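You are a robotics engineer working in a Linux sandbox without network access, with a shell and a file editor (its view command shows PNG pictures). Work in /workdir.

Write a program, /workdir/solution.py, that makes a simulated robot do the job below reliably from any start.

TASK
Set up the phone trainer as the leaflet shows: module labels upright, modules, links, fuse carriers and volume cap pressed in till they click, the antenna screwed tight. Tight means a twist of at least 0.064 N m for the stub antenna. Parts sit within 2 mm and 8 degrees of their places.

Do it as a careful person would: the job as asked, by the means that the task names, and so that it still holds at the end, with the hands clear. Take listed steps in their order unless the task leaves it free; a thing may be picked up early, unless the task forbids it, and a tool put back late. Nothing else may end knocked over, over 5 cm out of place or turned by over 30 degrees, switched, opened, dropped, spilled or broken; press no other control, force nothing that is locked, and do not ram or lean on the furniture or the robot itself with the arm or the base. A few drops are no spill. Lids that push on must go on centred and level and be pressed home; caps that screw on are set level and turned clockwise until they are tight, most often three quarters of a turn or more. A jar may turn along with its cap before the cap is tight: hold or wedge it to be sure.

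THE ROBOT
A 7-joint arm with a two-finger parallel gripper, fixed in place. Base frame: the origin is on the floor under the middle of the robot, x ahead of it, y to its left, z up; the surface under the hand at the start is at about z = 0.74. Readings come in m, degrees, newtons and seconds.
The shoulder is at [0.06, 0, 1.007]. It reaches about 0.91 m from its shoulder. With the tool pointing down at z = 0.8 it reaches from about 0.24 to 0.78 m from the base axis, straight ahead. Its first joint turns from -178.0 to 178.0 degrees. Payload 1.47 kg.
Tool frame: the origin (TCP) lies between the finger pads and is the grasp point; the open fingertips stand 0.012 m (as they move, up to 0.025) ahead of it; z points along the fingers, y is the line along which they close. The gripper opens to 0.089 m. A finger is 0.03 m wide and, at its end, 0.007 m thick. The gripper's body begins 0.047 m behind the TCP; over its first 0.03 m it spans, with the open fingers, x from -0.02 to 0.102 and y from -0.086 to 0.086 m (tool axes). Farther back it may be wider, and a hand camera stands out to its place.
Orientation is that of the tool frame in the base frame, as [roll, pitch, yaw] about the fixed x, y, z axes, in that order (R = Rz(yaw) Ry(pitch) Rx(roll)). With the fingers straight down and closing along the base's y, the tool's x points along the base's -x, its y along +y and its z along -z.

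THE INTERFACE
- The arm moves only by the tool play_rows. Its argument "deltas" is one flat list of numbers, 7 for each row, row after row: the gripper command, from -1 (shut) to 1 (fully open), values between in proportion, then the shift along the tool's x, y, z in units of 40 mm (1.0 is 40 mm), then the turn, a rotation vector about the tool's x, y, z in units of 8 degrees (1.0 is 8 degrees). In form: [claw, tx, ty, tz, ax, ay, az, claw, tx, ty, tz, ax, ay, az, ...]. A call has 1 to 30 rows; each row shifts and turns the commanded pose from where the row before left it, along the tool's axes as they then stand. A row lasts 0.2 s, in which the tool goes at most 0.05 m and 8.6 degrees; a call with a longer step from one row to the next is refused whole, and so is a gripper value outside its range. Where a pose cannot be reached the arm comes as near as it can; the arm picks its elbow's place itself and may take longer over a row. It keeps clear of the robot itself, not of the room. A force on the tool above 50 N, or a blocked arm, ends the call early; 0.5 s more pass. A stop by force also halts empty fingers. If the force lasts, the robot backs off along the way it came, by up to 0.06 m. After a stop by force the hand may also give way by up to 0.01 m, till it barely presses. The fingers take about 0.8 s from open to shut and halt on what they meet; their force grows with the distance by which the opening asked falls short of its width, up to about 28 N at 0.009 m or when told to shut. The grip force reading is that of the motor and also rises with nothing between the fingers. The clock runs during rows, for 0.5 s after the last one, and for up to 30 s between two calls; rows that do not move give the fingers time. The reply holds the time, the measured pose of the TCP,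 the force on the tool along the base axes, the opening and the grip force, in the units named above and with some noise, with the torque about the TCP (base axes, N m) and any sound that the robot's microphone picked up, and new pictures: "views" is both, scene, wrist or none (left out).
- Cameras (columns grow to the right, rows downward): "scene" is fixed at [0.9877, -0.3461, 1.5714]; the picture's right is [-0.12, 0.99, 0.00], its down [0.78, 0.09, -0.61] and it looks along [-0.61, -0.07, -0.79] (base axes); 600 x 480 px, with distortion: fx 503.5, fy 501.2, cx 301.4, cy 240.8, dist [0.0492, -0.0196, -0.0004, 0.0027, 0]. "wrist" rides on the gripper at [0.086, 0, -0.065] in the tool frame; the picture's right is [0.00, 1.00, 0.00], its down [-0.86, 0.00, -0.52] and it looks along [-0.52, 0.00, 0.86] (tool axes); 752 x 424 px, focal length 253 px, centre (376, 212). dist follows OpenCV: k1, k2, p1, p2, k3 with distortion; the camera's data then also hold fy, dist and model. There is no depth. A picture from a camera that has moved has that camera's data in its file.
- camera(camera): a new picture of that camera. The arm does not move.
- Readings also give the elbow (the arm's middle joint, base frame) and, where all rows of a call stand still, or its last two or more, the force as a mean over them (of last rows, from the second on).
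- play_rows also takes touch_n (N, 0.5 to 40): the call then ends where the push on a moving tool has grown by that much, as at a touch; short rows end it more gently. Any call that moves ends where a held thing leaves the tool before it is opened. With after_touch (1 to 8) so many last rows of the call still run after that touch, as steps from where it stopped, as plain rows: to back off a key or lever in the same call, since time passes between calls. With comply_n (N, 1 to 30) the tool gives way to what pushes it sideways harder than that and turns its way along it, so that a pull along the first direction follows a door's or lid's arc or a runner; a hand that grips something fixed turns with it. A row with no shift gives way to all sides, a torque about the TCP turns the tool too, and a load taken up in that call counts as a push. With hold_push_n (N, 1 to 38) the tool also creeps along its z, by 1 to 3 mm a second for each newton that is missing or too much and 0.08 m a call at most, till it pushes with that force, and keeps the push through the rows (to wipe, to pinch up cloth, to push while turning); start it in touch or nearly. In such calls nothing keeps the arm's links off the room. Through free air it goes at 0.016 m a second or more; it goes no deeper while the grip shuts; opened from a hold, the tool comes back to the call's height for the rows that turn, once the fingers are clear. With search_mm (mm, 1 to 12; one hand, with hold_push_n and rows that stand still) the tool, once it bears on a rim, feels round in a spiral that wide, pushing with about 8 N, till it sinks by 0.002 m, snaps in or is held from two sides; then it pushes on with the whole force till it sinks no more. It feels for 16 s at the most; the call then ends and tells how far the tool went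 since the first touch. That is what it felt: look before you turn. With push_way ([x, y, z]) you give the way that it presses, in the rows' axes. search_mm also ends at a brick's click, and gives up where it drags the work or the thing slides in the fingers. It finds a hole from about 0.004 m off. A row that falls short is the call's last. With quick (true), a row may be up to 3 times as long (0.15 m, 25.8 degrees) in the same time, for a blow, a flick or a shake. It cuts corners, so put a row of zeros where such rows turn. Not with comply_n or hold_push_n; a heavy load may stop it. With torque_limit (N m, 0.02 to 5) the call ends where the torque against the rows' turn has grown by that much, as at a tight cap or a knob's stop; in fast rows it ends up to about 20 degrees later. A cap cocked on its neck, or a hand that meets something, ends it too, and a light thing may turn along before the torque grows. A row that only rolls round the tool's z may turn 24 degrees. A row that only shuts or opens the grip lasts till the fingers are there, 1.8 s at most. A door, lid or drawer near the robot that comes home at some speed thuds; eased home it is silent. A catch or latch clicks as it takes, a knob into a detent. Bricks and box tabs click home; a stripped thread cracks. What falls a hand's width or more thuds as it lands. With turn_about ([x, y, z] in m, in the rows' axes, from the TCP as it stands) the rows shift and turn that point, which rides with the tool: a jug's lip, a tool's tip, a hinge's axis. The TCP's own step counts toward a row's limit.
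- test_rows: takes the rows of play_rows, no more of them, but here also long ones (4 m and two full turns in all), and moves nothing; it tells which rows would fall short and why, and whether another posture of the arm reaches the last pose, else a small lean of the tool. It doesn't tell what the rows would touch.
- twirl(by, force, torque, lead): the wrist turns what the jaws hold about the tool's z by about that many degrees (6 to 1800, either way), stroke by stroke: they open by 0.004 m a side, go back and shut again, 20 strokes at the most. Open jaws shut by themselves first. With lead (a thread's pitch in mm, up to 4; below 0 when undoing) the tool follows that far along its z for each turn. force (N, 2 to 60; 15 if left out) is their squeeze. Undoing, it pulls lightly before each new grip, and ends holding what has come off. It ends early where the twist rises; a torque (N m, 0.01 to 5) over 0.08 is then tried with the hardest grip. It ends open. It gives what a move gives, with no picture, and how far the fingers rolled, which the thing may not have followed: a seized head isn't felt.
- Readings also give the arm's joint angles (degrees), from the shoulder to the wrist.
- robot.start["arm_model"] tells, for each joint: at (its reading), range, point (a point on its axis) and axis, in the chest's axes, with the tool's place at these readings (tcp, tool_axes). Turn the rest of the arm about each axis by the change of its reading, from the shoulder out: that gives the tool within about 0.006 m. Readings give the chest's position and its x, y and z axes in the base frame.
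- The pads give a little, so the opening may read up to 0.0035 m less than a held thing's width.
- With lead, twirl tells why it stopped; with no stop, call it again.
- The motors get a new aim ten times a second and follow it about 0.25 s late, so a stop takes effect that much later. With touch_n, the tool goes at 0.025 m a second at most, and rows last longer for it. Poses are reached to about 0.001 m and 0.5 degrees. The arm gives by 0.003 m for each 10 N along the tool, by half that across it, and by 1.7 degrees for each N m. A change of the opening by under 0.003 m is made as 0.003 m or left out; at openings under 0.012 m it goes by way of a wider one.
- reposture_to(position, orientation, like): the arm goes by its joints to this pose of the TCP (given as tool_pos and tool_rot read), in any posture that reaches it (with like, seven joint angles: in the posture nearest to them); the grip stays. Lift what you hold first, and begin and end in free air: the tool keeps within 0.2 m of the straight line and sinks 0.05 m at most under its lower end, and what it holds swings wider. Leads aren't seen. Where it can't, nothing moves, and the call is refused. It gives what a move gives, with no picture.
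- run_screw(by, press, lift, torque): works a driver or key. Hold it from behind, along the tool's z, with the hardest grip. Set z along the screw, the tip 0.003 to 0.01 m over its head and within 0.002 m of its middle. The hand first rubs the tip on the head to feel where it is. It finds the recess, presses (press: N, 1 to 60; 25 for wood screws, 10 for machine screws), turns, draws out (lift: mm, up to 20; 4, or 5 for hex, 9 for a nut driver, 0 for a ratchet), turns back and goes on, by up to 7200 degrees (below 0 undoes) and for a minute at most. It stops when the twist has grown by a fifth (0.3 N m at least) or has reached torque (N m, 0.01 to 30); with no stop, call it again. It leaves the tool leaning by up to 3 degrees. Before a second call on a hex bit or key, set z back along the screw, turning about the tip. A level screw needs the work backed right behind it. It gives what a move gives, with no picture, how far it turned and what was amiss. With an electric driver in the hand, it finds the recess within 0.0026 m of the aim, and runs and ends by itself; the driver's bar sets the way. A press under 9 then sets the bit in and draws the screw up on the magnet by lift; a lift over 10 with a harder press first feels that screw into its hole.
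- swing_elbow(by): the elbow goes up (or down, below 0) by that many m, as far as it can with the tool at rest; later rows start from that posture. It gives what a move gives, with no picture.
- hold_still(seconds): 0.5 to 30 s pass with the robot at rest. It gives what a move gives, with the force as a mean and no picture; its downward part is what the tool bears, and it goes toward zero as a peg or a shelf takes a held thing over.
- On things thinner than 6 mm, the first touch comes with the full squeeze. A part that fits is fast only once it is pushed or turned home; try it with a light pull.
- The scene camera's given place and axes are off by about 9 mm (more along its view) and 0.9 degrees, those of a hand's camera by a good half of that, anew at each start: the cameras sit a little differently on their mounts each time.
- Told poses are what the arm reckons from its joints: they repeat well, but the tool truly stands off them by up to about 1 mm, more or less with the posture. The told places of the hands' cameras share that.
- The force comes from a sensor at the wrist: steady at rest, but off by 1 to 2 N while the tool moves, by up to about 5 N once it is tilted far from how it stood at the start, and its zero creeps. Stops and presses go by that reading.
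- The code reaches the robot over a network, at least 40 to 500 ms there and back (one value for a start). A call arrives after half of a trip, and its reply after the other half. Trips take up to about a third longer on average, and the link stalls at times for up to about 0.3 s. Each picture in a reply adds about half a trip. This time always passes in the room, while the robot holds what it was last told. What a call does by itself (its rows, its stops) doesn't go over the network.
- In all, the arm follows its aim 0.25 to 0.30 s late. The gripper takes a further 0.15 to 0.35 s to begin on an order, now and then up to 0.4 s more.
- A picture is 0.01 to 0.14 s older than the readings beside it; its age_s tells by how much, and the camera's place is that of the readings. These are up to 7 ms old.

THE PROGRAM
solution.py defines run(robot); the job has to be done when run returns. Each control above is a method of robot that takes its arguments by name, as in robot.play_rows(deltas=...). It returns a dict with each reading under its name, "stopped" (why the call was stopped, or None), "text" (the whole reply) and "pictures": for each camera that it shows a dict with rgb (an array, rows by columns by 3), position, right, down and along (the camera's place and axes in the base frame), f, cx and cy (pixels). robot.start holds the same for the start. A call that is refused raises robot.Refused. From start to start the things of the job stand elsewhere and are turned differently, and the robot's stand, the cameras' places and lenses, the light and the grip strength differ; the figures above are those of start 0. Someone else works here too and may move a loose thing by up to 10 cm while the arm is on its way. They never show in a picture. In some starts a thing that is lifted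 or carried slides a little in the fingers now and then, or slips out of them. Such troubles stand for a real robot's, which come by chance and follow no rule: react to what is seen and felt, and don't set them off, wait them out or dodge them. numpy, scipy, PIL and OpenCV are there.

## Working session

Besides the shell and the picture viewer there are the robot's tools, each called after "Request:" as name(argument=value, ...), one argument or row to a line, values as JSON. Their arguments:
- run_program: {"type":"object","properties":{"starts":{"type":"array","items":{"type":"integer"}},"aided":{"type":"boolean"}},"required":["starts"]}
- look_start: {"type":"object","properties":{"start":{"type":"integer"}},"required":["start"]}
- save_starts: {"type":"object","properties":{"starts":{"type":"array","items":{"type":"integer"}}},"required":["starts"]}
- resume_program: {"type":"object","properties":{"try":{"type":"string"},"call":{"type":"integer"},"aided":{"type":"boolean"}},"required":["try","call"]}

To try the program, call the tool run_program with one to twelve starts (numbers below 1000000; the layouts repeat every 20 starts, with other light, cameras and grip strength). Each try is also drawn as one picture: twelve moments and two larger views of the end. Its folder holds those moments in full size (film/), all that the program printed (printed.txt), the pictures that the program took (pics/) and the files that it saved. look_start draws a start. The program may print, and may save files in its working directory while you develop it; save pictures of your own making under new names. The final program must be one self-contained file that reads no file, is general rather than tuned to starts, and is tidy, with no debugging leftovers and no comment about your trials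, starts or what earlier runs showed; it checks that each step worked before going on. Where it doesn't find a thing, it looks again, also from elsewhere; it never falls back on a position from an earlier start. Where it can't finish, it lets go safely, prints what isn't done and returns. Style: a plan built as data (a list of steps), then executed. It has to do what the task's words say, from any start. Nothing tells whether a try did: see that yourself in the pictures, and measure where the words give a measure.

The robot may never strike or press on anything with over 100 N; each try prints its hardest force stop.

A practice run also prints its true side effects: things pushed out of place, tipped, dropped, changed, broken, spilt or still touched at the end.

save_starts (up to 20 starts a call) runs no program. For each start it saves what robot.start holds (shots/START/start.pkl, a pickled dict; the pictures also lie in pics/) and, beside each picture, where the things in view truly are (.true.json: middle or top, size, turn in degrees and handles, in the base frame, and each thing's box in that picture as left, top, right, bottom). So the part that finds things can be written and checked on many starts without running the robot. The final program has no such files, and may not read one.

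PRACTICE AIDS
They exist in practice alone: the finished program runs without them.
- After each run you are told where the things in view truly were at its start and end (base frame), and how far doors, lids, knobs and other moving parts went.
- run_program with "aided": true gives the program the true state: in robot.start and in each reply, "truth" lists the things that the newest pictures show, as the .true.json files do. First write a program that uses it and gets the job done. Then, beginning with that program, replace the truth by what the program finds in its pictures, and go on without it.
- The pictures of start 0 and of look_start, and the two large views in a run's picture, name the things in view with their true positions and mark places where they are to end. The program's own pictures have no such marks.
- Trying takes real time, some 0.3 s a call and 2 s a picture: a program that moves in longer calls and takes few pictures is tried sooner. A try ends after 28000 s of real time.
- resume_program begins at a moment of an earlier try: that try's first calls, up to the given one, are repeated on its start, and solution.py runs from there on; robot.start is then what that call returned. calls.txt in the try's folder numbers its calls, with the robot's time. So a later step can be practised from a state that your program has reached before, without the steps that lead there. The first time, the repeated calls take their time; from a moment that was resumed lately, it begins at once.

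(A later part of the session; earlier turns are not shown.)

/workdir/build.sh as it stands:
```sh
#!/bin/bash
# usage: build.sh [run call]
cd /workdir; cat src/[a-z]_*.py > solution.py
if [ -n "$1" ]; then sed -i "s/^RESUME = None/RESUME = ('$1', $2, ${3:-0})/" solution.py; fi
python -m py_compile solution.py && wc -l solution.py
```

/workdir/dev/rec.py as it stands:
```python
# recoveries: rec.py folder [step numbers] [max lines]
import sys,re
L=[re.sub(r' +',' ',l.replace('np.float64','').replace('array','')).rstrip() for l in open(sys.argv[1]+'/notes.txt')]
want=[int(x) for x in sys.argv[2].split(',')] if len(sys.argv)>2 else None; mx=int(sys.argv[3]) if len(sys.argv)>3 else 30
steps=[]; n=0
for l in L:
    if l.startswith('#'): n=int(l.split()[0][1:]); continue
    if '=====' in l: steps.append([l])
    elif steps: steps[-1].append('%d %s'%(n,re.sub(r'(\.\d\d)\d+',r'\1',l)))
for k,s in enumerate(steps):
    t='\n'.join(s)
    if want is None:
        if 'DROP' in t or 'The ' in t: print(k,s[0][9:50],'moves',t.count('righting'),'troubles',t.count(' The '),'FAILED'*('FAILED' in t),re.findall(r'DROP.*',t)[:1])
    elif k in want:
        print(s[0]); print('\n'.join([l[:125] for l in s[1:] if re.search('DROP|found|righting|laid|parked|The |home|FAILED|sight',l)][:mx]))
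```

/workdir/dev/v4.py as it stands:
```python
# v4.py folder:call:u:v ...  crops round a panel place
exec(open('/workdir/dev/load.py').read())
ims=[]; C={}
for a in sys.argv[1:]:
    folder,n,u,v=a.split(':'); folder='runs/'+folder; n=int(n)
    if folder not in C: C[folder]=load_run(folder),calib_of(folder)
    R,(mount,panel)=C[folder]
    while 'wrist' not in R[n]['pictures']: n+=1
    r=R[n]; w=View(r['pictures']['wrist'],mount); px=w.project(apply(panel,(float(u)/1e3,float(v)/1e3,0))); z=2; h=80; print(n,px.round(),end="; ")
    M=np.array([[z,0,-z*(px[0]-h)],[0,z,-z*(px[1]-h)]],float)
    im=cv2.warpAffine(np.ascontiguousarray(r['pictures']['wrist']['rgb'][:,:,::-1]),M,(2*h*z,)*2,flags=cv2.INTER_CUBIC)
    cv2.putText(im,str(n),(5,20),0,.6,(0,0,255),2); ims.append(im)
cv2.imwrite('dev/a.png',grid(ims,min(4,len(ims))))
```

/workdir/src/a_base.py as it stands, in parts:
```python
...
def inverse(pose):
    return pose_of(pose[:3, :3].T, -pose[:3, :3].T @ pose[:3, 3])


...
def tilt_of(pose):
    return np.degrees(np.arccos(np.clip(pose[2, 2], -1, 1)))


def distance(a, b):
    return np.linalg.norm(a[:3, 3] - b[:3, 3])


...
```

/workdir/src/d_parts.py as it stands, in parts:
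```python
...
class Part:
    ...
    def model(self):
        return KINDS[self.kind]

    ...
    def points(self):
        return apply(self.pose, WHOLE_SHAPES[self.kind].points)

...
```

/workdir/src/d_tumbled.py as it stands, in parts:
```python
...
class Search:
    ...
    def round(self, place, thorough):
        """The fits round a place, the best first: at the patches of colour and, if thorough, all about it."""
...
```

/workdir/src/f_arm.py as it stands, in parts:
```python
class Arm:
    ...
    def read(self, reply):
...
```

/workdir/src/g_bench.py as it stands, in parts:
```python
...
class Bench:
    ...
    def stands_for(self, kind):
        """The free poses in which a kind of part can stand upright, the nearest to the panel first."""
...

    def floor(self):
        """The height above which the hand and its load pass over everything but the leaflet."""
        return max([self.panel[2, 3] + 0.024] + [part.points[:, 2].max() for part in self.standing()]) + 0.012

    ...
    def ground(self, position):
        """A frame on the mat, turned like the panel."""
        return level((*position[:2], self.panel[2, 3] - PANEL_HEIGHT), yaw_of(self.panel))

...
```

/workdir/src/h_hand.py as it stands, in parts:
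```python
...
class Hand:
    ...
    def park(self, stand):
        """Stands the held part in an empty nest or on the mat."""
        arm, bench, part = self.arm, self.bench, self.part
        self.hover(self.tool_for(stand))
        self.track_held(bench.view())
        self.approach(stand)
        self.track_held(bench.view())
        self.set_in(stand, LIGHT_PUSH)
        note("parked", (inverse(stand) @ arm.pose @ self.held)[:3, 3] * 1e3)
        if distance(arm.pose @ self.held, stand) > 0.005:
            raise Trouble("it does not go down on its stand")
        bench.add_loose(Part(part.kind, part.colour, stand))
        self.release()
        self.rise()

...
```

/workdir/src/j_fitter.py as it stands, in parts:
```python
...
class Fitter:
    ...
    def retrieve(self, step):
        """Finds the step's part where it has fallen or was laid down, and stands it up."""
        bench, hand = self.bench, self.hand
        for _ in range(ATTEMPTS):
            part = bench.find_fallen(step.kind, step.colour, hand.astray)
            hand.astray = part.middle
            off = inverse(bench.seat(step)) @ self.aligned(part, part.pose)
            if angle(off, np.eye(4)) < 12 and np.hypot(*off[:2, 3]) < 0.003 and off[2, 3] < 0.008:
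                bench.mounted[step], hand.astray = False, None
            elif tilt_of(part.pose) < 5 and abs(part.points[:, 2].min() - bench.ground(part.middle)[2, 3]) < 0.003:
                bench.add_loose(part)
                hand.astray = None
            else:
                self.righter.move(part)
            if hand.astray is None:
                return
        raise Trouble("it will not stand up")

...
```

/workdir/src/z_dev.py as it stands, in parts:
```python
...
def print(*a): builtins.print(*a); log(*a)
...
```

```bash
cd /workdir; python dev/rec.py runs/023_start7; python dev/rec.py runs/023_start7 0,1,2,3,4,5,6 16 | cut -c1-112 | grep -vE "sight|home"; grep -c "passed its limit" runs/023_start7/notes.txt
```

```text
1 86 (4, 'link', 'black', (0.084, 0.062), ' moves 5 troubles 4  ['DROP 1 [ 87.04 54.66 100.48]']
4 306 (4, 'link', 'black', (0.084, 0.0), 'p moves 3 troubles 1  ['DROP 1 [119.35 36.98 100.58]']
5 423 (5, 'link', 'red', (-0.076, -0.064),  moves 1 troubles 1  ['DROP 1 [108.42 -68.17 100.88]']
7 525 (6, 'fuse carrier', 'grey', (-0.126,  moves 4 troubles 8 FAILED ['DROP 0 [211.61 50.85 100.28]']
 . ===== 0 (4, 'link', 'black', (0.0, 0.062), 'press')
13  . found 0.77 False [184.67 52.19 -23.46] [-0. -1. -0.]
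13  . righting 90.03 lean 0.0 rough 0.03
22  . laid [ 0.01 0.02 -4.83]
31  . found 0.84 False [420.18 67.78 -23.74] [-0. -1. -0.]
31  . righting 90.07 lean 52.00 38.07 to 0.0 0.02
52  . parked [ 0.53 -1.57 -0.66]
 . ===== 86 (4, 'link', 'black', (0.084, 0.062), 'press')
91 The black link: it has slipped out of the fingers.
103  . found 0.93 True [275.15 -71.26 -12.91] [ 0.29 -0.03 0.96]
103  . righting 17.03 lean 16.92 1.95 to 8.53e-07 0.02
121  . parked [ 0.37 0.79 -0.28]
133  . DROP 1 [ 87.04 54.66 100.48]
133 The black link: dropped on purpose.
145  . found 0.79 False [85.68 44.31 13.25] [ 1. 0. -0.]
145  . righting 90.02 lean 15.00 15.02 to 89.99 0.01
148 The black link: the fingers met something on the way down.
159  . found 0.78 False [85.71 44.24 13.17] [ 1. -0. -0.]
159  . righting 90.03 lean 15.00 15.03 to 89.99 0.01
162 The black link: the fingers met something on the way down.
173  . found 0.77 False [85.62 44.2 13.36] [ 1. -0. -0.]
173  . righting 90.04 lean 45.00 45.04 to 89.99 0.01
 . ===== 246 (4, 'link', 'black', (-0.084, 0.0), 'press')
 . ===== 278 (4, 'link', 'black', (0.0, 0.0), 'press')
 . ===== 306 (4, 'link', 'black', (0.084, 0.0), 'press')
319  . DROP 1 [119.35 36.98 100.58]
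319 The black link: dropped on purpose.
337  . found 0.76 False [199.68 58.72 -16.05] [-1. -0. -0.]
337  . righting 90.01 lean 0.0 rough 0.01
346  . laid [-0.18 0.13 -3.28]
355  . found 0.87 False [410.43 75.39 -16.15] [-1. 0. -0.]
355  . righting 90.02 lean 0.02 0.02 to 89.99 0.01
364  . laid [ 0.16 -0.27 0.32]
373  . found 0.78 False [403.37 63.02 -16.2 ] [ 1. -0. -0.]
373  . righting 90.02 lean 60.00 30.02 to 8.53e-07 0.01
389  . parked [ 4.82 -0.71 -1.14]
 . ===== 423 (5, 'link', 'red', (-0.076, -0.064), 'press')
432  . DROP 1 [108.42 -68.17 100.88]
432 The red link: dropped on purpose.
450  . found 0.93 False [149.94 -68.27 11.21] [0. 0. 1.]
450  . righting 0.08 lean 0.07 0.03 to 0.0 0.02
469  . parked [ 1.33 0.7 -0.4 ]
 . ===== 506 (5, 'link', 'red', (0.074, -0.064), 'press')
0
```

View /workdir/runs/023_start7/film.png

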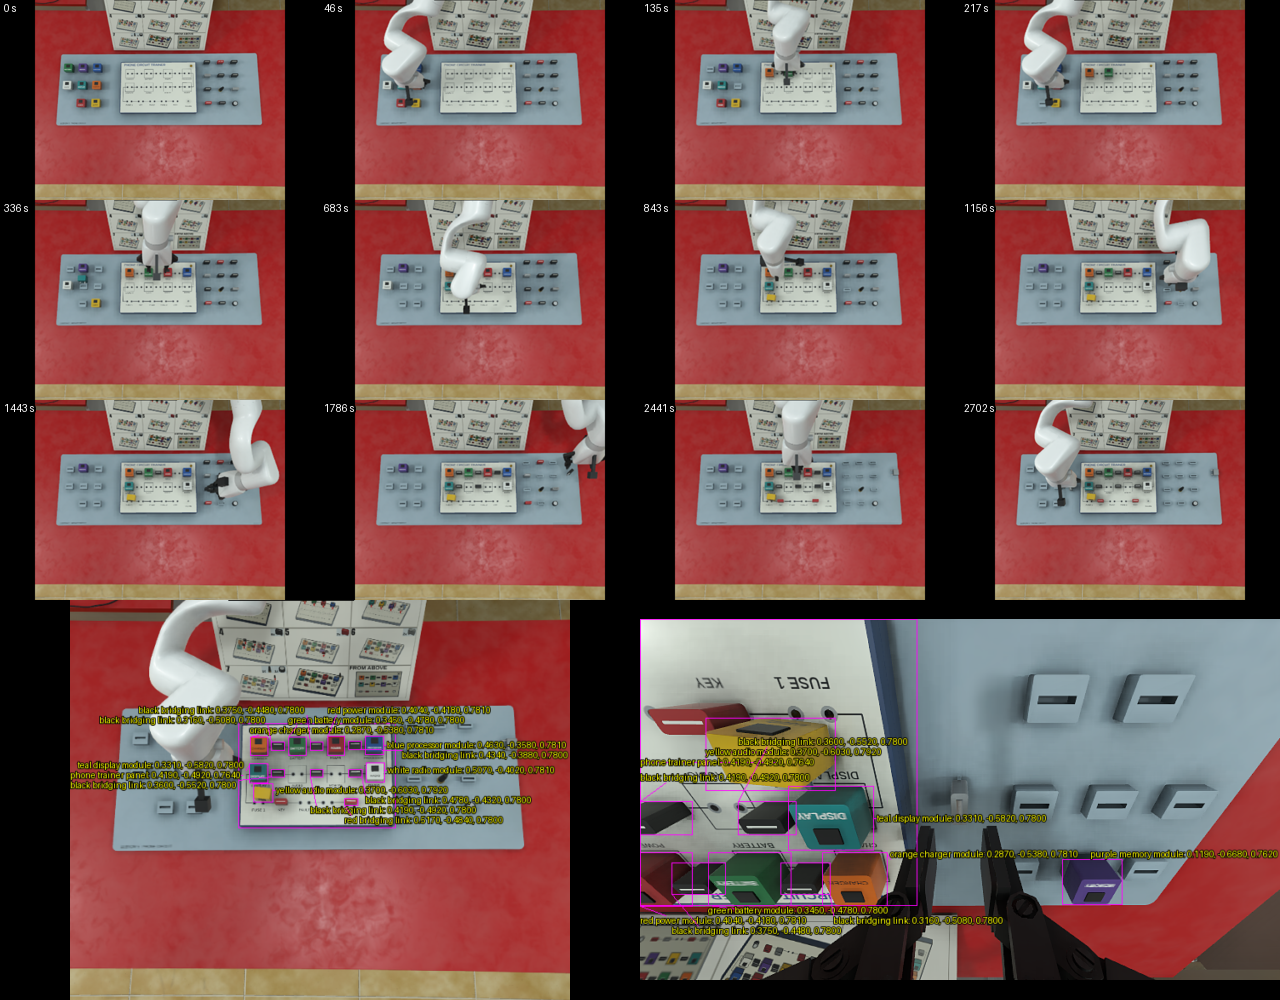

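```bash
cd /workdir && python dev/rec.py runs/023_start7 7 40 | cut -c1-112; grep -n "^#14[6-8] \|^#16[0-2] " runs/023_start7/notes.txt | cut -c1-120
```

```text
 . ===== 525 (6, 'fuse carrier', 'grey', (-0.126, -0.064), 'press')
527  . sight grey fuse carrier [0.47 0.58 0.02] 0.89 grey fuse carrier [ 0.44 0.57 -0.01] 0.89
533  . DROP 0 [211.61 50.85 100.28]
533 The grey fuse carrier: dropped on purpose.
545  . found 0.86 False [209.07 33.99 -23.86] [0. 1. 0.]
545  . righting 89.99 lean 0.00 0.00 to 89.99 0.02
554  . laid [-0.01 -0.37 0.34]
569  . found 0.71 False [400.62 69.37 -23.67] [-0. 1. -0.]
569  . righting 90.04 lean 38.00 52.04 to 0.0 0.02
588  . parked [-0.2 1.54 0.84]
594  . sight grey fuse carrier [-0.15 1. 0.12] 0.88 grey fuse carrier [-0.2 1.01 0.03] 0.87
600 The grey fuse carrier: it met something on the way down.
607 The grey fuse carrier: it met something on the way down.
614  . laid [ -0.21 -0.83 -13.48]
623  . found 0.93 False [410.86 70.02 -18.6 ] [ 0. -0. 1.]
625  . sight grey fuse carrier [-0.15 0.4 0.18] 0.91 grey fuse carrier [-0.19 0.45 0.07] 0.92
631 The grey fuse carrier: it met something on the way down.
638 The grey fuse carrier: it met something on the way down.
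645  . laid [ 0.77 0.43 -16.58]
654  . found 0.91 False [409.67 -0.74 -18.64] [ 0. -0. 1.]
656  . sight grey fuse carrier [ 0.42 -0.04 0.63] 0.96 grey fuse carrier [-0.07 -0. 0.07] 0.95
662 The grey fuse carrier: it met something on the way down.
669 The grey fuse carrier: it met something on the way down.
676  . laid [ 0.19 -0.08 -16.88]
685  . found 0.71 False [-225.91 0.73 -23.57] [ 0. 1. -0.]
685  . righting 90.02 lean 0.00 0.02 to 89.99 0.02
694  . laid [ 0.12 -0.25 0.66]
703  . found 0.70 False [-220.42 -0.18 -23.63] [-0. -1. -0.]
703  . righting 90.06 lean 45.00 45.06 to 0.0 0.02
723  . parked [ 0.49 -1.84 -0.08]
728  . sight grey fuse carrier [-0.13 -0.14 -0.15] 0.85 grey fuse carrier [-0.05 -0.14 0.05] 0.85
734 The grey fuse carrier: it met something on the way down.
734 FAILED Step(number=6, kind='fuse carrier', colour='grey', place=(-0.12, -0.06), finish='press')
741  . laid [ -0.01 0.12 -13.18]
198:#146 repo t1251 [83.9 36.2 58. ] F [-1.1  1.1  0. ] w 0.0884 J [-40  22  -3 113 -20  40  80]
199:#147 play t1253 [83.9 36.3 57.8] F [-0.9  0.6  0.2] w 0.0212 J [-40  22  -3 113 -20  40  80]
200:#148 play t1255 [84.6 35.6 44.3] F [-1.   0.8  0.1] w 0.0212 J [-39  24  -3 113 -20  38  81] touch_n TOUCH
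218:#160 repo t1295 [84.1 35.6 57.6] F [-0.9  0.8  0.1] w 0.0888 J [-43  23   1 113 -22  40 -98]
219:#161 play t1297 [84.2 35.6 57.7] F [-0.8  0.6  0. ] w 0.0208 J [-43  23   1 113 -22  40 -98]
220:#162 play t1299 [84.5 36.  44.2] F [-0.4  0.9  0.6] w 0.0208 J [-42  24   0 113 -23  39 -97] touch_n TOUCH
```

```bash
cd /workdir && python - <<'E'
def sub(f,a,b):
    s=open(f).read(); assert s.count(a)==1,(f,a,s.count(a)); open(f,'w').write(s.replace(a,b))
sub('src/j_fitter.py','''            elif tilt_of(part.pose) < 5 and abs(part.points[:, 2].min() - bench.ground(part.middle)[2, 3]) < 0.003:
''','''            elif bench.stands_firm(part):
''')
sub('src/g_bench.py','''    def floor(self):''','''    def stands_firm(self, part):
        """Whether a part stands upright on the mat; one with pins needs a nest for that, if any is known."""
        nested = [distance(stand, part.pose) < 0.006 for stand in self.stands_for(part.kind) if part.model.foot]
        on_mat = abs(part.points[:, 2].min() - self.ground(part.middle)[2, 3]) < 0.003
        return tilt_of(part.pose) < 5 and on_mat and (any(nested) or not nested)

    def floor(self):''')
sub('src/h_hand.py','''        if distance(arm.pose @ self.held, stand) > 0.005:
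''','''        off = (inverse(stand) @ arm.pose @ self.held)[:3, 3]
        if np.hypot(*off[:2]) > 0.008 or off[2] > 0.004:
''')
E
./build.sh; cp -r src /tmp/src_024
```

```text
1948 solution.py
```

Request:
run_program(
  starts=[3,8,10,15],
)

```text
start 3: the program ran to its end; ended at 3124 s after 1388 calls; force stops 1, the hardest at 50 N; side effects: none; picture: runs/024_start3/film.png
truly, at the start (base frame, m): phone trainer panel middle [0.414, -0.484, 0.764], turned 45.0 degrees; orange charger module middle [0.214, -0.67, 0.762], turned 45.0 degrees; green battery module middle [0.067, -0.704, 0.762], turned 45.0 degrees; red power module middle [0.226, -0.771, 0.762], turned 45.0 degrees; blue processor module middle [0.158, -0.613, 0.762], turned 45.0 degrees; teal display module middle [0.169, -0.715, 0.762], turned 45.0 degrees; yellow audio module middle [0.271, -0.726, 0.762], turned 45.0 degrees; purple memory module middle [0.112, -0.658, 0.762], turned 45.0 degrees; white radio module middle [0.124, -0.76, 0.762], turned 45.0 degrees; black bridging link middle [0.486, -0.25, 0.761], turned 45.0 degrees; black bridging link middle [0.571, -0.165, 0.761], turned 45.0 degrees; black bridging link middle [0.572, -0.251, 0.761], turned 45.0 degrees; black bridging link middle [0.614, -0.209, 0.761], turned 45.0 degrees; black bridging link middle [0.573, -0.337, 0.761], turned 45.0 degrees; black bridging link middle [0.66, -0.339, 0.761], turned 45.0 degrees; red bridging link middle [0.528, -0.207, 0.761], turned 45.0 degrees
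truly, at the end (base frame, m): phone trainer panel middle [0.414, -0.485, 0.764], turned 45.0 degrees; orange charger module middle [0.281, -0.53, 0.781], turned 45.0 degrees; green battery module middle [0.34, -0.47, 0.78], turned 45.0 degrees; red power module middle [0.399, -0.411, 0.781], turned 45.0 degrees; blue processor module middle [0.459, -0.352, 0.781], turned 45.0 degrees; teal display module middle [0.325, -0.574, 0.781], turned 45.0 degrees; yellow audio module middle [0.384, -0.514, 0.78], turned 45.0 degrees; purple memory module middle [0.443, -0.455, 0.78], turned 45.0 degrees; white radio module middle [0.503, -0.396, 0.781], turned 45.0 degrees; black bridging link middle [0.31, -0.5, 0.78], turned 45.0 degrees; black bridging link middle [0.473, -0.425, 0.78], turned 46.0 degrees; black bridging link middle [0.429, -0.381, 0.78], turned 45.0 degrees; black bridging link middle [0.414, -0.485, 0.78], turned -135.0 degrees; black bridging link middle [0.37, -0.441, 0.78], turned -135.0 degrees; black bridging link middle [0.354, -0.544, 0.78], turned 45.0 degrees; red bridging link middle [0.511, -0.477, 0.78], turned 45.0 degrees
The orange module: dropped on purpose.
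The orange module: it does not go down on its stand.
The orange module: there is no stand from which to take it anew.
The yellow module: dropped on purpose.
The purple module: dropped on purpose.
The white module: dropped on purpose.
The white module: it does not go down on its stand.
The white module: there is no stand from which to take it anew.
The black link: dropped on purpose.
The black link: dropped on purpose.
The grey fuse carrier: dropped on purpose.
The grey fuse carrier: the arm falls short of a pose.
The grey fuse carrier: there is no stand from which to take it anew.
The grey fuse carrier: the arm falls short of a pose.
The grey fuse carrier: there is no stand from which to take it anew.
The grey fuse carrier: the fingers closed on nothing.
The grey fuse carrier: dropped on purpose.
The grey fuse carrier: it does not go down on its stand.
The grey fuse carrier: there is no stand from which to take it anew.
The black volume cap: dropped on purpose.
The black antenna: dropped on purpose.

start 8: the program ran to its end; ended at 4022 s after 1590 calls; force stops 0; side effects: none; picture: runs/024_start8/film.png
truly, at the start (base frame, m): phone trainer panel middle [0.415, -0.498, 0.764], turned 45.0 degrees; orange charger module middle [0.215, -0.682, 0.762], turned 45.0 degrees; green battery module middle [0.067, -0.715, 0.762], turned 45.0 degrees; red power module middle [0.225, -0.784, 0.762], turned 45.0 degrees; blue processor module middle [0.158, -0.625, 0.762], turned 45.0 degrees; teal display module middle [0.169, -0.727, 0.762], turned 45.0 degrees; yellow audio module middle [0.271, -0.739, 0.762], turned 45.0 degrees; purple memory module middle [0.113, -0.67, 0.762], turned 45.0 degrees; white radio module middle [0.124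, -0.772, 0.762], turned 45.0 degrees; black bridging link middle [0.489, -0.264, 0.761], turned 45.0 degrees; black bridging link middle [0.574, -0.18, 0.761], turned 45.0 degrees; black bridging link middle [0.575, -0.266, 0.761], turned 45.0 degrees; black bridging link middle [0.618, -0.224, 0.761], turned 45.0 degrees; black bridging link middle [0.576, -0.352, 0.761], turned 45.0 degrees; black bridging link middle [0.662, -0.354, 0.761], turned 45.0 degrees; red bridging link middle [0.532, -0.222, 0.761], turned 45.0 degrees
truly, at the end (base frame, m): phone trainer panel middle [0.415, -0.498, 0.764], turned 45.0 degrees; orange charger module middle [0.282, -0.542, 0.781], turned 45.0 degrees; green battery module middle [0.342, -0.483, 0.781], turned 45.0 degrees; red power module middle [0.402, -0.424, 0.781], turned 45.0 degrees; blue processor module middle [0.462, -0.365, 0.78], turned 45.0 degrees; teal display module middle [0.326, -0.586, 0.781], turned 45.0 degrees; yellow audio module middle [0.386, -0.528, 0.781], turned 45.0 degrees; purple memory module middle [0.446, -0.468, 0.781], turned 45.0 degrees; white radio module middle [0.505, -0.41, 0.781], turned 45.0 degrees; black bridging link middle [0.372, -0.454, 0.78], turned -135.0 degrees; black bridging link middle [0.415, -0.498, 0.78], turned 45.0 degrees; black bridging link middle [0.643, -0.145, 0.75], turned 44.0 degrees; black bridging link middle [0.432, -0.395, 0.78], turned 45.0 degrees; black bridging link middle [0.312, -0.513, 0.78], turned 44.0 degrees; black bridging link middle [0.356, -0.557, 0.78], turned -135.0 degrees; red bridging link middle [0.531, -0.221, 0.761], turned 45.0 degrees
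The blue module: dropped on purpose.
The yellow module: dropped on purpose.
The yellow module: it does not go down on its stand.
The yellow module: there is no stand from which to take it anew.
The purple module: dropped on purpose.
The black link: dropped on purpose.
The black link: dropped on purpose.
The black link: dropped on purpose.
The black link: it does not go down on its stand.
The black link: there is no stand from which to take it anew.
The black link: it does not stand as it was seen.
The black link: dropped on purpose.
The black link: none stands within reach.
The black link: dropped on purpose.
The black link: none stands within reach.
The black link: it does not go down on its stand.
The black link: there is no stand from which to take it anew.
The black link: it does not go down on its stand.
The black link: there is no stand from which to take it anew.
The black link: it does not go down on its stand.
The black link: there is no stand from which to take it anew.
The black link: it does not go down on its stand.
FAILED Step(number=4, kind='link', colour='black', place=(0.084, 0.0), finish='press')
Not done: the black link of step 4.
Not done: the red link of step 5.
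Not done: the red link of step 5.
Not done: the grey fuse carrier of step 6.
Not done: the grey fuse carrier of step 6.
Not done: the black volume cap of step 7.
Not done: the black antenna of step 7.

start 10: the program ran to its end; ended at 2069 s after 946 calls; force stops 1, the hardest at 50 N; side effects: none; picture: runs/024_start10/film.png
truly, at the start (base frame, m): phone trainer panel middle [0.414, -0.484, 0.764], turned 45.0 degrees; orange charger module middle [0.214, -0.67, 0.762], turned 45.0 degrees; green battery module middle [0.067, -0.704, 0.762], turned 45.0 degrees; red power module middle [0.226, -0.771, 0.762], turned 45.0 degrees; blue processor module middle [0.158, -0.613, 0.762], turned 45.0 degrees; teal display module middle [0.169, -0.715, 0.762], turned 45.0 degrees; yellow audio module middle [0.271, -0.726, 0.762], turned 45.0 degrees; purple memory module middle [0.112, -0.658, 0.762], turned 45.0 degrees; white radio module middle [0.124, -0.76, 0.762], turned 45.0 degrees; black bridging link middle [0.486, -0.25, 0.761], turned 45.0 degrees; black bridging link middle [0.571, -0.165, 0.761], turned 45.0 degrees; black bridging link middle [0.572, -0.251, 0.761], turned 45.0 degrees; black bridging link middle [0.614, -0.209, 0.761], turned 45.0 degrees; black bridging link middle [0.573, -0.337, 0.761], turned 45.0 degrees; black bridging link middle [0.66, -0.339, 0.761], turned 45.0 degrees; red bridging link middle [0.528, -0.207, 0.761], turned 45.0 degrees
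truly, at the end (base frame, m): phone trainer panel middle [0.413, -0.484, 0.764], turned 45.0 degrees; orange charger module middle [0.281, -0.53, 0.781], turned 45.0 degrees; green battery module middle [0.34, -0.47, 0.781], turned 45.0 degrees; red power module middle [0.399, -0.411, 0.781], turned 45.0 degrees; blue processor module middle [0.458, -0.351, 0.781], turned 45.0 degrees; teal display module middle [0.325, -0.573, 0.781], turned 45.0 degrees; yellow audio module middle [0.384, -0.514, 0.78], turned 45.0 degrees; purple memory module middle [0.443, -0.454, 0.781], turned 45.0 degrees; white radio module middle [0.502, -0.395, 0.781], turned 45.0 degrees; black bridging link middle [0.369, -0.44, 0.78], turned 45.0 degrees; black bridging link middle [0.473, -0.424, 0.78], turned 45.0 degrees; black bridging link middle [0.429, -0.381, 0.78], turned 45.0 degrees; black bridging link middle [0.413, -0.484, 0.78], turned -135.0 degrees; black bridging link middle [0.31, -0.5, 0.78], turned 46.0 degrees; black bridging link middle [0.354, -0.544, 0.78], turned 45.0 degrees; red bridging link middle [0.405, -0.583, 0.78], turned 46.0 degrees
The teal module: dropped on purpose.
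The white module: dropped on purpose.
The black link: dropped on purpose.
The black link: dropped on purpose.
The black link: dropped on purpose.
The red link: dropped on purpose.
The black volume cap: dropped on purpose.
The black antenna: dropped on purpose.

start 15: the program ran to its end; ended at 1775 s after 904 calls; force stops 1, the hardest at 50 N; side effects: none; picture: runs/024_start15/film.png
truly, at the start (base frame, m): phone trainer panel middle [0.414, -0.484, 0.764], turned 45.0 degrees; orange charger module middle [0.214, -0.67, 0.762], turned 45.0 degrees; green battery module middle [0.067, -0.704, 0.762], turned 45.0 degrees; red power module middle [0.226, -0.771, 0.762], turned 45.0 degrees; blue processor module middle [0.158, -0.613, 0.762], turned 45.0 degrees; teal display module middle [0.169, -0.715, 0.762], turned 45.0 degrees; yellow audio module middle [0.271, -0.726, 0.762], turned 45.0 degrees; purple memory module middle [0.112, -0.658, 0.762], turned 45.0 degrees; white radio module middle [0.124, -0.76, 0.762], turned 45.0 degrees; black bridging link middle [0.486, -0.25, 0.761], turned 45.0 degrees; black bridging link middle [0.571, -0.165, 0.761], turned 45.0 degrees; black bridging link middle [0.572, -0.251, 0.761], turned 45.0 degrees; black bridging link middle [0.614, -0.209, 0.761], turned 45.0 degrees; black bridging link middle [0.573, -0.337, 0.761], turned 45.0 degrees; black bridging link middle [0.66, -0.339, 0.761], turned 45.0 degrees; red bridging link middle [0.528, -0.207, 0.761], turned 45.0 degrees
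truly, at the end (base frame, m): phone trainer panel middle [0.414, -0.484, 0.764], turned 45.0 degrees; orange charger module middle [0.281, -0.53, 0.781], turned 45.0 degrees; green battery module middle [0.34, -0.47, 0.781], turned 45.0 degrees; red power module middle [0.4, -0.411, 0.781], turned 45.0 degrees; blue processor module middle [0.459, -0.352, 0.781], turned 45.0 degrees; teal display module middle [0.325, -0.573, 0.78], turned 45.0 degrees; yellow audio module middle [0.384, -0.514, 0.781], turned 45.0 degrees; purple memory module middle [0.443, -0.455, 0.781], turned 45.0 degrees; white radio module middle [0.503, -0.395, 0.781], turned 45.0 degrees; black bridging link middle [0.37, -0.441, 0.78], turned 45.0 degrees; black bridging link middle [0.473, -0.425, 0.78], turned 45.0 degrees; black bridging link middle [0.429, -0.381, 0.78], turned 45.0 degrees; black bridging link middle [0.414, -0.484, 0.78], turned 45.0 degrees; black bridging link middle [0.311, -0.5, 0.78], turned -135.0 degrees; black bridging link middle [0.354, -0.544, 0.78], turned 45.0 degrees; red bridging link middle [0.511, -0.477, 0.78], turned 45.0 degrees
The green module: dropped on purpose.
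The red module: dropped on purpose.
The black link: dropped on purpose.
The black volume cap: dropped on purpose.
The black antenna: dropped on purpose.
The black antenna: the fingers closed on nothing.
The black antenna: the fingers met something on the way down.
The black antenna: the fingers met something on the way down.
The black antenna: the fingers met something on the way down.
The black antenna: the fingers met something on the way down.
The black antenna: the fingers closed on nothing.
The black antenna: the fingers met something on the way down.
FAILED Step(number=7, kind='antenna', colour='black', place=(0.146, 0.096), finish='screw')
Not done: the black antenna of step 7.
```

```bash
cd /workdir; for r in 3 8; do awk '/^#/{n=substr($1,2)+0} /righting|inserted|searched|parked|go down on|gripped|held /{L[++k]=n" "$0} /go down on/{for(i=k-6;i<=k;i++)print L[i]; print ""}' runs/024_start$r/notes.txt | sed -E 's/ +/ /g; s/(\.[0-9][0-9])[0-9]+/\1/g' | cut -c1-125 | head -32; done
```

```text
59 . righting 90.13 lean 30.00 60.13 to 0.0 0.03
64 . gripped [ -0.14 -0.07 0.75 0.18 -19.03 1.47] [399.07 70.61 -11.72] [-9.29 -0.11 20.18]
70 . held [-0.6 0.01 1.13] 0.64 or [ -4.36 0.3 -2.28 -0.99 120.84 -1.43] 0.91 0.03
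71 . held [ 0.3 -0.23 0.03] 0.95 or [ 0.33 -0.24 0.08 0.86 -0.97 -1.08] 0.95 0.03
72 . inserted [ 0.24 0.32 6.63 -5.88 -1.79 1.21]
76 . parked [0.2 0.49 6.76]
76 The orange module: it does not go down on its stand.

477 . righting 90.04 lean 30.00 60.04 to 0.0 0.03
482 . gripped [ 0.07 0.34 0.67 -3.29 9.22 -2.56] [400.65 70.95 -11.27] [-9.3 0.01 20.63]
488 . held [0.44 0.23 1.67] 0.47 or [ 4.64 0.14 -2.9 0.16 -120.31 -0.76] 0.86 0.03
489 . held [ 0.17 -0.16 0.17] 0.87 or [ 0.17 -0.01 -0.38 -0.13 4.95 -1.3 ] 0.85 0.03
490 . inserted [-0.51 0.36 6.51 -0.93 -0.43 2.16]
494 . parked [-0.27 -0.06 6.48]
494 The white module: it does not go down on its stand.

1130 . righting 89.99 lean 38.00 51.99 to 0.0 0.02
1135 . gripped [-0.49 0.01 0.01 -1.71 -2.07 0.34] [337.57 13.19 -23.22] [-0.19 -0.07 30.94]
1141 . held [ 0.07 -0.76 -2.58] 0.58 or [ 0.02 6.1 -1.91 178.63 1.64 -2.03] 0.81 0.02
1142 . held [-0.08 -0.25 0.32] 0.81 or [ -0.25 2.13 -0.68 112.62 0.58 -0.48] 0.79 0.02
1143 . inserted [-0.84 -0.25 6.4 -2.85 3.05 0.98]
1147 . parked [-0.7 -0.35 6.54]
1147 The grey fuse carrier: it does not go down on its stand.

258 . righting 90.18 lean 30.00 60.18 to 0.0 0.03
263 . gripped [ 0.02 0.02 -1.37 -1.6 -1.25 2.5 ] [397.71 70.35 -11.93] [-10.77 0.23 21.14]
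269 . held [-0. -0.08 -0.36] 0.34 or [ -7.49 -0.09 -0.61 -0.03 125.72 1.06] 0.87 0.03
270 . held [ 0.14 -0.09 -0.53] 0.88 or [ 0.23 -0.09 -0.61 0.32 -4.76 0.98] 0.92 0.03
271 . inserted [ 1.04 -0.1 6.93 -1.6 -0.98 1.82]
275 . parked [0.61 1.06 7.03]
275 The yellow module: it does not go down on its stand.

798 . gripped [-0.29 0. 0.05 3.8 4.89 -0.24] [401.58 60.84 -23.79] [-7.09 -0.12 30.87]
805 . held [0.15 0.04 0.9 ] 0.68 or [ 0.25 1.67 -0.98 -230.44 -1.05 -0.21] 0.88 0.02
806 . held [ 0.01 0. -0.08] 0.58 or [ -0.23 5.22 0.39 -27.85 0.09 -0.07] 0.95 0.02
807 . inserted [ 0.4 -0.73 10.4 4.54 -2.19 -2.41]
811 . searched [ 10.64 -6.65 6.73 -0.6 10.27 -25.12]
811 . parked [10.64 -6.65 6.73]
811 The black link: it does not go down on its stand.

1440 . righting 90.02 lean 60.00 30.02 to 0.0 0.02
1444 . gripped [-0.07 -0. -0.25 -3.02 -7.92 -0.48] [402.8 -9.16 -23.48] [-7.05 0.18 32.04]
1451 . held [0.17 0.03 0.83] 0.73 or [ -0.13 -1.16 -0.99 225.82 0.03 -2.21] 0.92 0.02
1452 . held [-0.15 -0.02 0.34] 0.81 or [ -0.31 -1.45 1.02 -103.83 -0.28 1.1 ] 0.88 0.02
1453 . inserted [-0.05 0.08 8.78 -5.41 3.03 0.17]
1458 . parked [-0.13 0.5 4.08]
1458 The black link: it does not go down on its stand.

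1478 . righting 90.05 lean 60.00 30.05 to 0.0 0.02
1482 . gripped [-0.25 -0. -0.37 3.52 -0.92 0.14] [411.09 85.92 -23.57] [-6.63 0.07 31.11]
1489 . held [-0.11 0.01 0.59] 0.72 or [ 0.24 1.15 -1.11 -217.19 0.34 0.14] 0.94 0.02
1490 . held [0.02 0.01 0.19] 0.83 or [-0.16 0.8 0.2 -6.39 -0.31 -0.06] 0.93 0.02
1491 . inserted [ 0.94 0.52 9.21 3.57 -2.73 -3.65]
1496 . parked [-0.16 -0.09 4.16]
1496 The black link: it does not go down on its stand.
```

```bash
cd /workdir && for r in 3 10 15; do grep -B6 -A3 "passed its limit" runs/024_start$r/notes.txt | sed -E 's/ +/ /g; s/J \[[^]]*\]//' | cut -c1-110; echo; done | head -24; python dev/rec.py runs/024_start15 19 24 | cut -c1-110
```

```text
#1239 play t2746 [ 24.5 -64.9 52. ] F [ 0.4 0.2 13.9] w 0.0 
#1240 play t2748 [ 24.5 -64.8 51.8] F [ 0.7 0.6 17.3] w 0.0 
#1241 play t2749 [ 24.7 -64.9 51.4] F [ 0.8 0.6 20.4] w 0.0 
#1242 play t2750 [ 24.8 -64.6 51.1] F [ 0.1 0.2 22.6] w 0.0 
#1243 play t2751 [ 24.5 -64.3 50.6] F [ 0.4 0.5 25.9] w 0.0 
#1244 play t2752 [ 24.5 -64.2 50.2] F [ 0.5 0.5 29.4] w 0.0 
#1245 play t2754 [ 24.6 -63.8 47. ] F [0.3 1.8 2.3] w 0.0  heard: snap stopped in row 2: the force on the tool
#1246 play t2755 [ 24.5 -64.3 47. ] F [0.4 0.8 0.9] w 0.0 
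 . pressed True [-0.02 -0.58 0.02]
#1247 play t2756 [ 24.4 -64.4 63.9] F [0.5 0.6 0.4] w 0.0 

#255 play t480 [42. 0.7 53.4] F [-0.3 1. 12.3] w 0.0 
#256 play t481 [42. 0.8 53.4] F [ 0.1 1.7 16. ] w 0.0 
#257 play t483 [41.9 1.3 53.3] F [ 0.1 0.7 18.8] w 0.0 
#258 play t484 [42. 1.7 53. ] F [ 0.3 0.4 22.1] w 0.0 
#259 play t485 [42. 1.8 52.7] F [ 0.3 0.9 24.9] w 0.0 
#260 play t487 [41.8 2.2 52.1] F [ 0.1 0.9 28.2] w 0.0 
#261 play t488 [42.2 2.6 48.9] F [0.1 0.8 2. ] w 0.0  heard: snap stopped in row 2: the force on the tool pass
#262 play t489 [42.2 2.2 48.6] F [0.1 0.2 2.5] w 0.0 
 . pressed True [-2.4 0.28 0.2 ]
#263 play t490 [42. 1.8 65.1] F [0.2 0.4 0.2] w 0.0 

#284 play t569 [-42.4 -0.2 53.8] F [-0. 1. 11.6] w 0.0 
#285 play t570 [-42.3 -0.1 53.7] F [ 0.3 1.2 15.2] w 0.0 
 . ===== 776 (7, 'antenna', 'black', (0.146, 0.096), 'screw')
778  . sight black antenna [ 0.45 -0.22 0.04] 0.77 black antenna [ 0.45 -0.23 0.04] 0.76
784  . DROP 0 [277.12 -18.35 113.05]
784 The black antenna: dropped on purpose.
802  . found 0.86 True [276.66 -26.85 -21.6 ] [0.01 0.97 0.22]
802  . righting 77.12 lean 15.00 2.37 to 94.5 0.01
807 The black antenna: the fingers closed on nothing.
824  . found 0.83 False [311.53 -23.83 -21.21] [ 1. 0. -0.08]
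824  . righting 94.50 lean 0.0 rough 0.01
827 The black antenna: the fingers met something on the way down.
838  . found 0.83 False [311.58 -23.81 -21.14] [-0. 1. -0.08]
838  . righting 94.53 lean 0.0 rough 0.01
841 The black antenna: the fingers met something on the way down.
852  . found 0.81 False [311.61 -23.73 -21.27] [-0. 1. -0.08]
852  . righting 94.56 lean 0.0 rough 0.01
855 The black antenna: the fingers met something on the way down.
866  . found 0.78 False [311.8 -23.83 -21.32] [-0. 1. -0.08]
866  . righting 94.58 lean 0.0 rough 0.01
869 The black antenna: the fingers met something on the way down.
880  . found 0.78 False [311.92 -23.8 -20.92] [ 1. 0. -0.08]
880  . righting 94.57 lean 0.0 rough 0.01
885 The black antenna: the fingers closed on nothing.
896  . found 0.82 False [314.96 -25.33 -21.36] [ 0. 1. -0.08]
896  . righting 94.62 lean 0.0 rough 0.01
899 The black antenna: the fingers met something on the way down.
```

```bash
cd /workdir && cat > dev/t46.py <<'E'
import re,glob,sys,numpy as np
for f in sorted(glob.glob('runs/024_*/notes.txt')):
    cur=None
    for l in open(f):
        v=[float(x) for x in re.findall(r'-?\d+\.?\d*(?:e-?\d+)?',l)]
        if '=====' in l: kind=l.split("'")[1][:4]
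        if 'righting' in l: cur=[kind]+([round(v[1]),round(v[2])] if 'rough' not in l else [])+['w%.0f'%(v[-1]*1e3)]
        elif cur and '. held' in l: cur.append('%.2f/%.2f:%.0f'%(v[3],v[10],np.degrees(np.linalg.norm(v[7:10])/1e3)))
        elif cur and '. parked' in l: print(*cur,'z%.1f'%v[2],end=' | '); cur=None
        elif '. laid' in l or 'The ' in l: cur=None
    print('\n')
E
python dev/t46.py; grep -A1 -E "^#7[0-6] " runs/024_start3/notes.txt | grep "^#" | cut -c1-110
```

```text
modu 0 33 w36 0.61/0.81:7 0.81/0.82:12 z-0.6 | modu 30 60 w36 0.76/0.86:6 0.75/0.87:5 z1.5 | link 0 0 w12 0.73/0.76:1 0.69/0.73:0 z0.0 | link 52 38 w27 0.86/0.94:9 0.84/0.85:0 z0.6 | link 52 38 w27 0.88/0.90:5 0.83/0.84:6 z0.5 | 

modu 30 60 w36 0.74/0.85:0 0.80/0.87:0 z0.7 | modu 0 33 w36 0.87/0.85:1 0.85/0.85:0 z-1.0 | link 60 30 w27 0.73/0.88:13 0.74/0.89:13 z-0.3 | 

modu 30 60 w36 0.64/0.91:7 0.95/0.95:0 z6.8 | modu 38 52 w36 0.89/0.92:1 0.90/0.92:3 z-0.1 | modu 33 0 w36 0.82/0.84:1 0.81/0.83:1 z0.1 | modu 0 23 w36 0.71/0.74:1 0.68/0.66:1 z-0.1 | modu 30 60 w36 0.47/0.86:7 0.87/0.85:0 z6.5 | modu 45 45 w36 0.76/0.89:4 0.75/0.86:4 z-1.9 | link 52 38 w27 0.63/0.89:6 0.89/0.94:7 z1.4 | link 12 11 w12 0.72/0.85:1 0.78/0.82:7 z0.2 | fuse 60 30 w27 0.87/0.98:6 0.88/0.98:7 z-0.4 | fuse 38 52 w27 0.58/0.81:10 0.81/0.79:6 z6.5 | fuse 60 30 w27 0.83/0.97:7 0.83/0.97:7 z-0.8 | 

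modu 30 60 w36 0.87/0.90:0 0.85/0.88:5 z-0.1 | modu 30 60 w36 0.34/0.87:7 0.88/0.92:0 z7.0 | modu 45 45 w36 0.93/0.94:2 0.87/0.90:2 z0.3 | modu 38 52 w36 0.86/0.89:0 0.92/0.92:0 z1.2 | link 60 30 w12 0.75/0.81:2 0.52/0.91:13 z0.7 | link 0 0 w12 0.65/0.76:1 0.75/0.78:0 z0.1 | link 60 30 w27 0.68/0.88:13 0.58/0.95:2 z6.7 | link 60 30 w27 0.51/0.90:12 0.65/0.79:9 z-2.6 | link 60 30 w27 0.72/0.85:12 0.66/0.91:13 z3.7 | link 60 30 w27 0.74/0.82:12 0.68/0.88:13 z3.9 | link 45 45 w27 0.80/0.86:1 0.89/0.93:1 z-0.3 | link 60 30 w27 0.73/0.92:13 0.81/0.88:6 z4.1 | link 60 30 w27 0.72/0.94:12 0.83/0.93:0 z4.2 | link 60 30 w27 0.59/0.81:12 0.82/0.81:0 z4.1 | link 60 30 w27 0.71/0.90:12 0.87/0.93:6 z4.1 | 

#70 play t177 [-258.5    9.8   68.7] F [ 0.3 -0.  -0.5] w 0.036 J [-59  44  -4  90 -76  57 126] wrist
#71 play t181 [-257.1    8.2   24.2] F [ 0.6 -0.1 -0.5] w 0.036 J [-62  48  -2  87 -72  53 123] touch_n wrist
#72 play t183 [-256.9    9.    12.4] F [ 0.5 -0.2 -0.3] w 0.036 J [-62  49  -2  87 -72  52 124] touch_n TOUCH
#73 play t184 [-257.     8.9   12.5] F [1.2 0.3 3.7] w 0.036 J [-62  49  -3  87 -73  52 125]
#74 play t185 [-256.8    9.1   12.4] F [ 0.7 -0.3  7.2] w 0.036 J [-62  49  -3  87 -73  52 125]
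#75 play t186 [-256.7    9.3   12.4] F [ 0.  -1.  10.4] w 0.036 J [-61  49  -3  88 -73  51 126]
#76 play t188 [-256.9    9.1   12.5] F [ 0.1 -0.5  0.4] w 0.036 J [-62  49  -3  87 -72  52 124]
```

```bash
cd /workdir && grep -E "^#(80[3-7]|82[5-7]|83[9]|84[01]|88[1-5]) " runs/024_start15/notes.txt | sed -E 's/ +/ /g' | cut -c1-110; python dev/v4.py 024_start15:800:280:-20 024_start15:802:280:-20 024_start15:806:280:-20 024_start15:820:311:-20 024_start15:822:311:-20 024_start15:824:311:-20 024_start15:880:311:-20 024_start15:884:311:-20
```

```text
#803 repo t1522 [275.3 -47.6 55.8] F [-0.8 -0.2 0.1] w 0.0888 J [ -30 37 2 92 -9 36 -156]
#804 play t1524 [275.2 -47.7 55.7] F [-0.6 -0.2 0.2] w 0.0204 J [ -30 37 2 92 -9 36 -156]
#805 play t1527 [276.5 -48.2 6. ] F [-0.6 -0.2 0.6] w 0.0204 J [ -30 42 2 93 -10 31 -155] touch_n
#806 play t1528 [276.5 -48.1 6. ] F [-0.6 -0.1 0.6] w 0.0 J [ -30 42 2 93 -10 31 -155] wrist
#807 play t1530 [276.5 -48.1 6. ] F [-0.6 -0.1 0.6] w 0.0201 J [ -30 42 2 93 -10 31 -155]
#825 repo t1579 [313.2 -32.5 52. ] F [-0.4 -0. 0.2] w 0.0888 J [ -27 47 2 72 -2 61 -145]
#826 play t1581 [313.2 -32.4 51.8] F [-0.4 -0.1 0.4] w 0.0231 J [ -27 47 2 72 -2 61 -145]
#827 play t1584 [314.4 -32.8 8.3] F [-0.6 0.4 1.4] w 0.0228 J [ -27 50 2 73 -2 57 -144] touch_n TOUCH
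#839 repo t1612 [313.1 -32.5 51.1] F [-0.4 0.1 0.5] w 0.0888 J [-25 47 0 72 1 61 34]
#840 play t1614 [313.5 -32.3 51.3] F [-0.4 0. 0.7] w 0.0228 J [-25 47 0 72 1 61 34]
#841 play t1617 [314.3 -33.9 8.5] F [-1. 0.1 1.8] w 0.0228 J [-25 51 -1 73 1 57 34] touch_n TOUCH
#881 repo t1721 [318.6 -35.6 51.1] F [-0.6 0. 0.6] w 0.0888 J [ -38 50 20 69 -18 64 -166]
#882 play t1724 [318.7 -35.7 51.3] F [-0.7 -0. 0.5] w 0.0225 J [ -38 50 20 69 -18 64 -166]
#883 play t1726 [320.2 -35.7 8.2] F [-0.9 0.2 2.6] w 0.0225 J [ -38 53 20 71 -18 59 -166] touch_n
#884 play t1728 [318.8 -36.3 9.4] F [-0.9 -0.5 3.8] w 0.0 J [ -38 53 20 71 -18 59 -166] wrist
#885 play t1730 [319.7 -35.7 8.1] F [-1.3 -0.7 3.8] w 0.0225 J [ -38 53 20 71 -18 58 -166]
800 [329. 219.]; 802 [420. 231.]; 806 [383. 256.]; 820 [412. 230.]; 822 [370. 258.]; 824 [380. 190.]; 880 [381. 191.]; 884 [365. 259.]; 
```

View /workdir/dev/a.png

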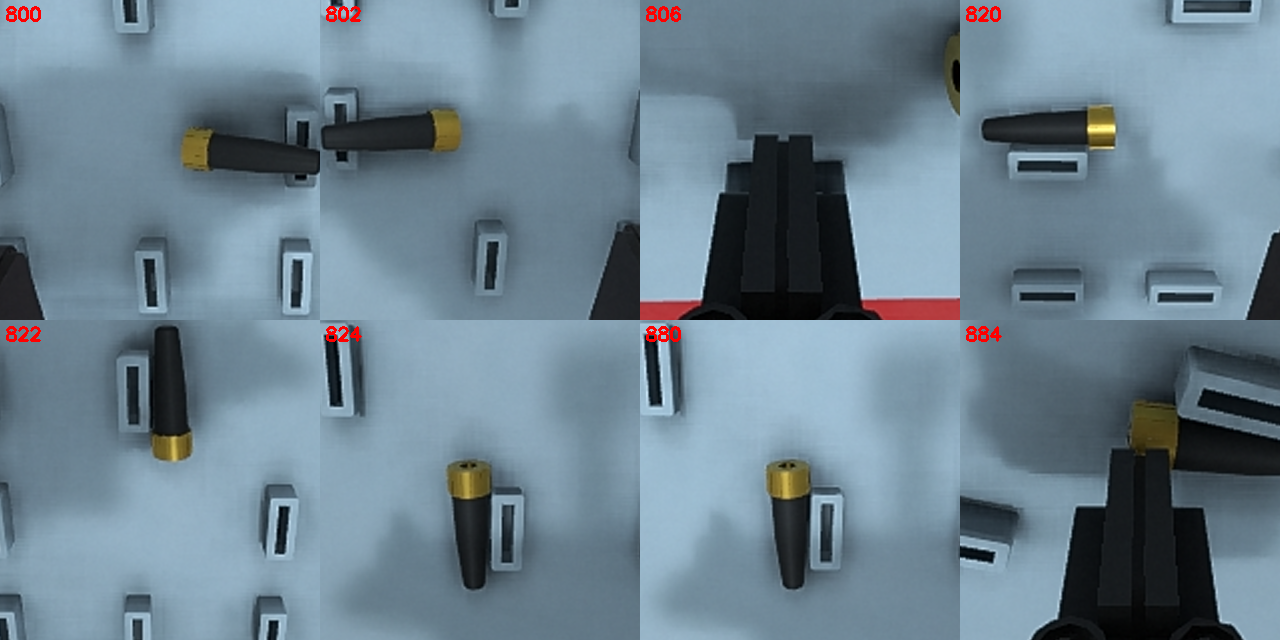

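```bash
cd /workdir && python dev/rec.py runs/024_start8 | tail -5;  python dev/rec.py runs/024_start8 11,12,13 19 | cut -c1-115
```

```text
9 561 (4, 'link', 'black', (0.0, 0.062), 'p moves 2 troubles 1  ['DROP 0 [281.66 50.71 99.66]']
10 656 (4, 'link', 'black', (0.084, 0.062),  moves 7 troubles 4  ['DROP 2 [85.59 63.18 99.96]']
11 882 (4, 'link', 'black', (-0.084, 0.0), ' moves 2 troubles 1  ['DROP 0 [331.97 112.68 100.46]']
12 975 (4, 'link', 'black', (0.0, 0.0), 'pre moves 12 troubles 2  ['DROP 1 [154.8 -39.17 99.66]']
13 1357 (4, 'link', 'black', (0.084, 0.0), ' moves 4 troubles 8 FAILED []
 . ===== 882 (4, 'link', 'black', (-0.084, 0.0), 'press')
884  . sight black link [-0.41 -0.33 0.07] 0.93 black link [-0.55 -0.21 -0.12] 0.94
890  . DROP 0 [331.97 112.68 100.46]
890 The black link: dropped on purpose.
902  . found 0.81 True [330.64 124.64 -17.87] [ 0. 0.95 -0.3 ]
902  . righting 107.74 lean 15.00 2.74 to 89.99 0.02
911  . laid [-0.07 -0.64 0.44]
926  . found 0.67 False [402.49 -9.31 -23.63] [-0. 1. -0.]
926  . righting 90.05 lean 60.00 30.05 to 0.0 0.02
944  . parked [-0.02 0.95 3.66]
948  . sight black link [-0.28 0.15 0.02] 0.94 black link [-0.4 0.15 -0.13] 0.94
961  . home link False [ 0.03 -0.09 0.95 8.26 -1.69 -1.2 ]
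 . ===== 975 (4, 'link', 'black', (0.0, 0.0), 'press')
993 The black link: none stands within reach.
1052  . found 0.78 False [275.3 30.61 -23.3 ] [ 0. 1. -0.]
1052  . righting 90.05 lean 0.00 0.05 to 89.99 0.02
1061  . laid [ 0.54 -0.28 -11.9 ]
1076  . found 0.73 True [402.28 61.65 -13.15] [-0.01 1. 0.05]
1076  . righting 87.16 lean 0.65 2.83 to 89.99 0.02
1085  . laid [ 1.3 -0.18 -10.64]
1094  . found 0.80 True [410.25 58.61 -12.62] [-0.02 1. -0. ]
1094  . righting 90.23 lean 1.00 0.23 to 89.99 0.02
1103  . laid [ 0.75 0.11 -10.65]
1118  . found 0.68 True [417.75 62.2 -12.84] [-0.04 1. 0.05]
1118  . righting 87.27 lean 2.29 2.72 to 89.99 0.02
1127  . laid [ -0.14 0.08 -10.74]
1142  . found 0.76 True [419.86 70.04 -11.69] [-0.04 1. -0.03]
1142  . righting 91.99 lean 2.04 1.99 to 89.99 0.02
1151  . laid [ -0.38 0.21 -11.49]
1166  . found 0.71 True [417.54 76.7 -12.85] [0.01 1. 0.05]
1166  . righting 87.15 lean 0.57 2.84 to 89.99 0.02
1175  . laid [ 0.02 -0.33 -3. ]
 . ===== 1357 (4, 'link', 'black', (0.084, 0.0), 'press')
1375 The black link: none stands within reach.
1440  . found 0.64 False [402.93 -8.93 -23.47] [ 0. 1. -0.]
1440  . righting 90.02 lean 60.00 30.02 to 0.0 0.02
1458  . parked [-0.13 0.5 4.08]
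1458 The black link: it does not go down on its stand.
1465  . laid [ -0.55 -1.9 -17.89]
1467 The black link: there is no stand from which to take it anew.
1478  . found 0.89 False [411.33 86.28 -23.57] [-0. -1. -0.]
1478  . righting 90.05 lean 60.00 30.05 to 0.0 0.02
1496  . parked [-0.16 -0.09 4.16]
1496 The black link: it does not go down on its stand.
1503  . laid [ -0.83 -1.33 -14.09]
1505 The black link: there is no stand from which to take it anew.
1516  . found 0.90 False [410.79 85.55 -23.41] [-0. -1. -0.]
1516  . righting 90.00 lean 60.00 30.00 to 0.0 0.02
1534  . parked [-0.38 -0.83 4.1 ]
1534 The black link: it does not go down on its stand.
1541  . laid [ -0.05 -0.98 -16.99]
1543 The black link: there is no stand from which to take it anew.
```

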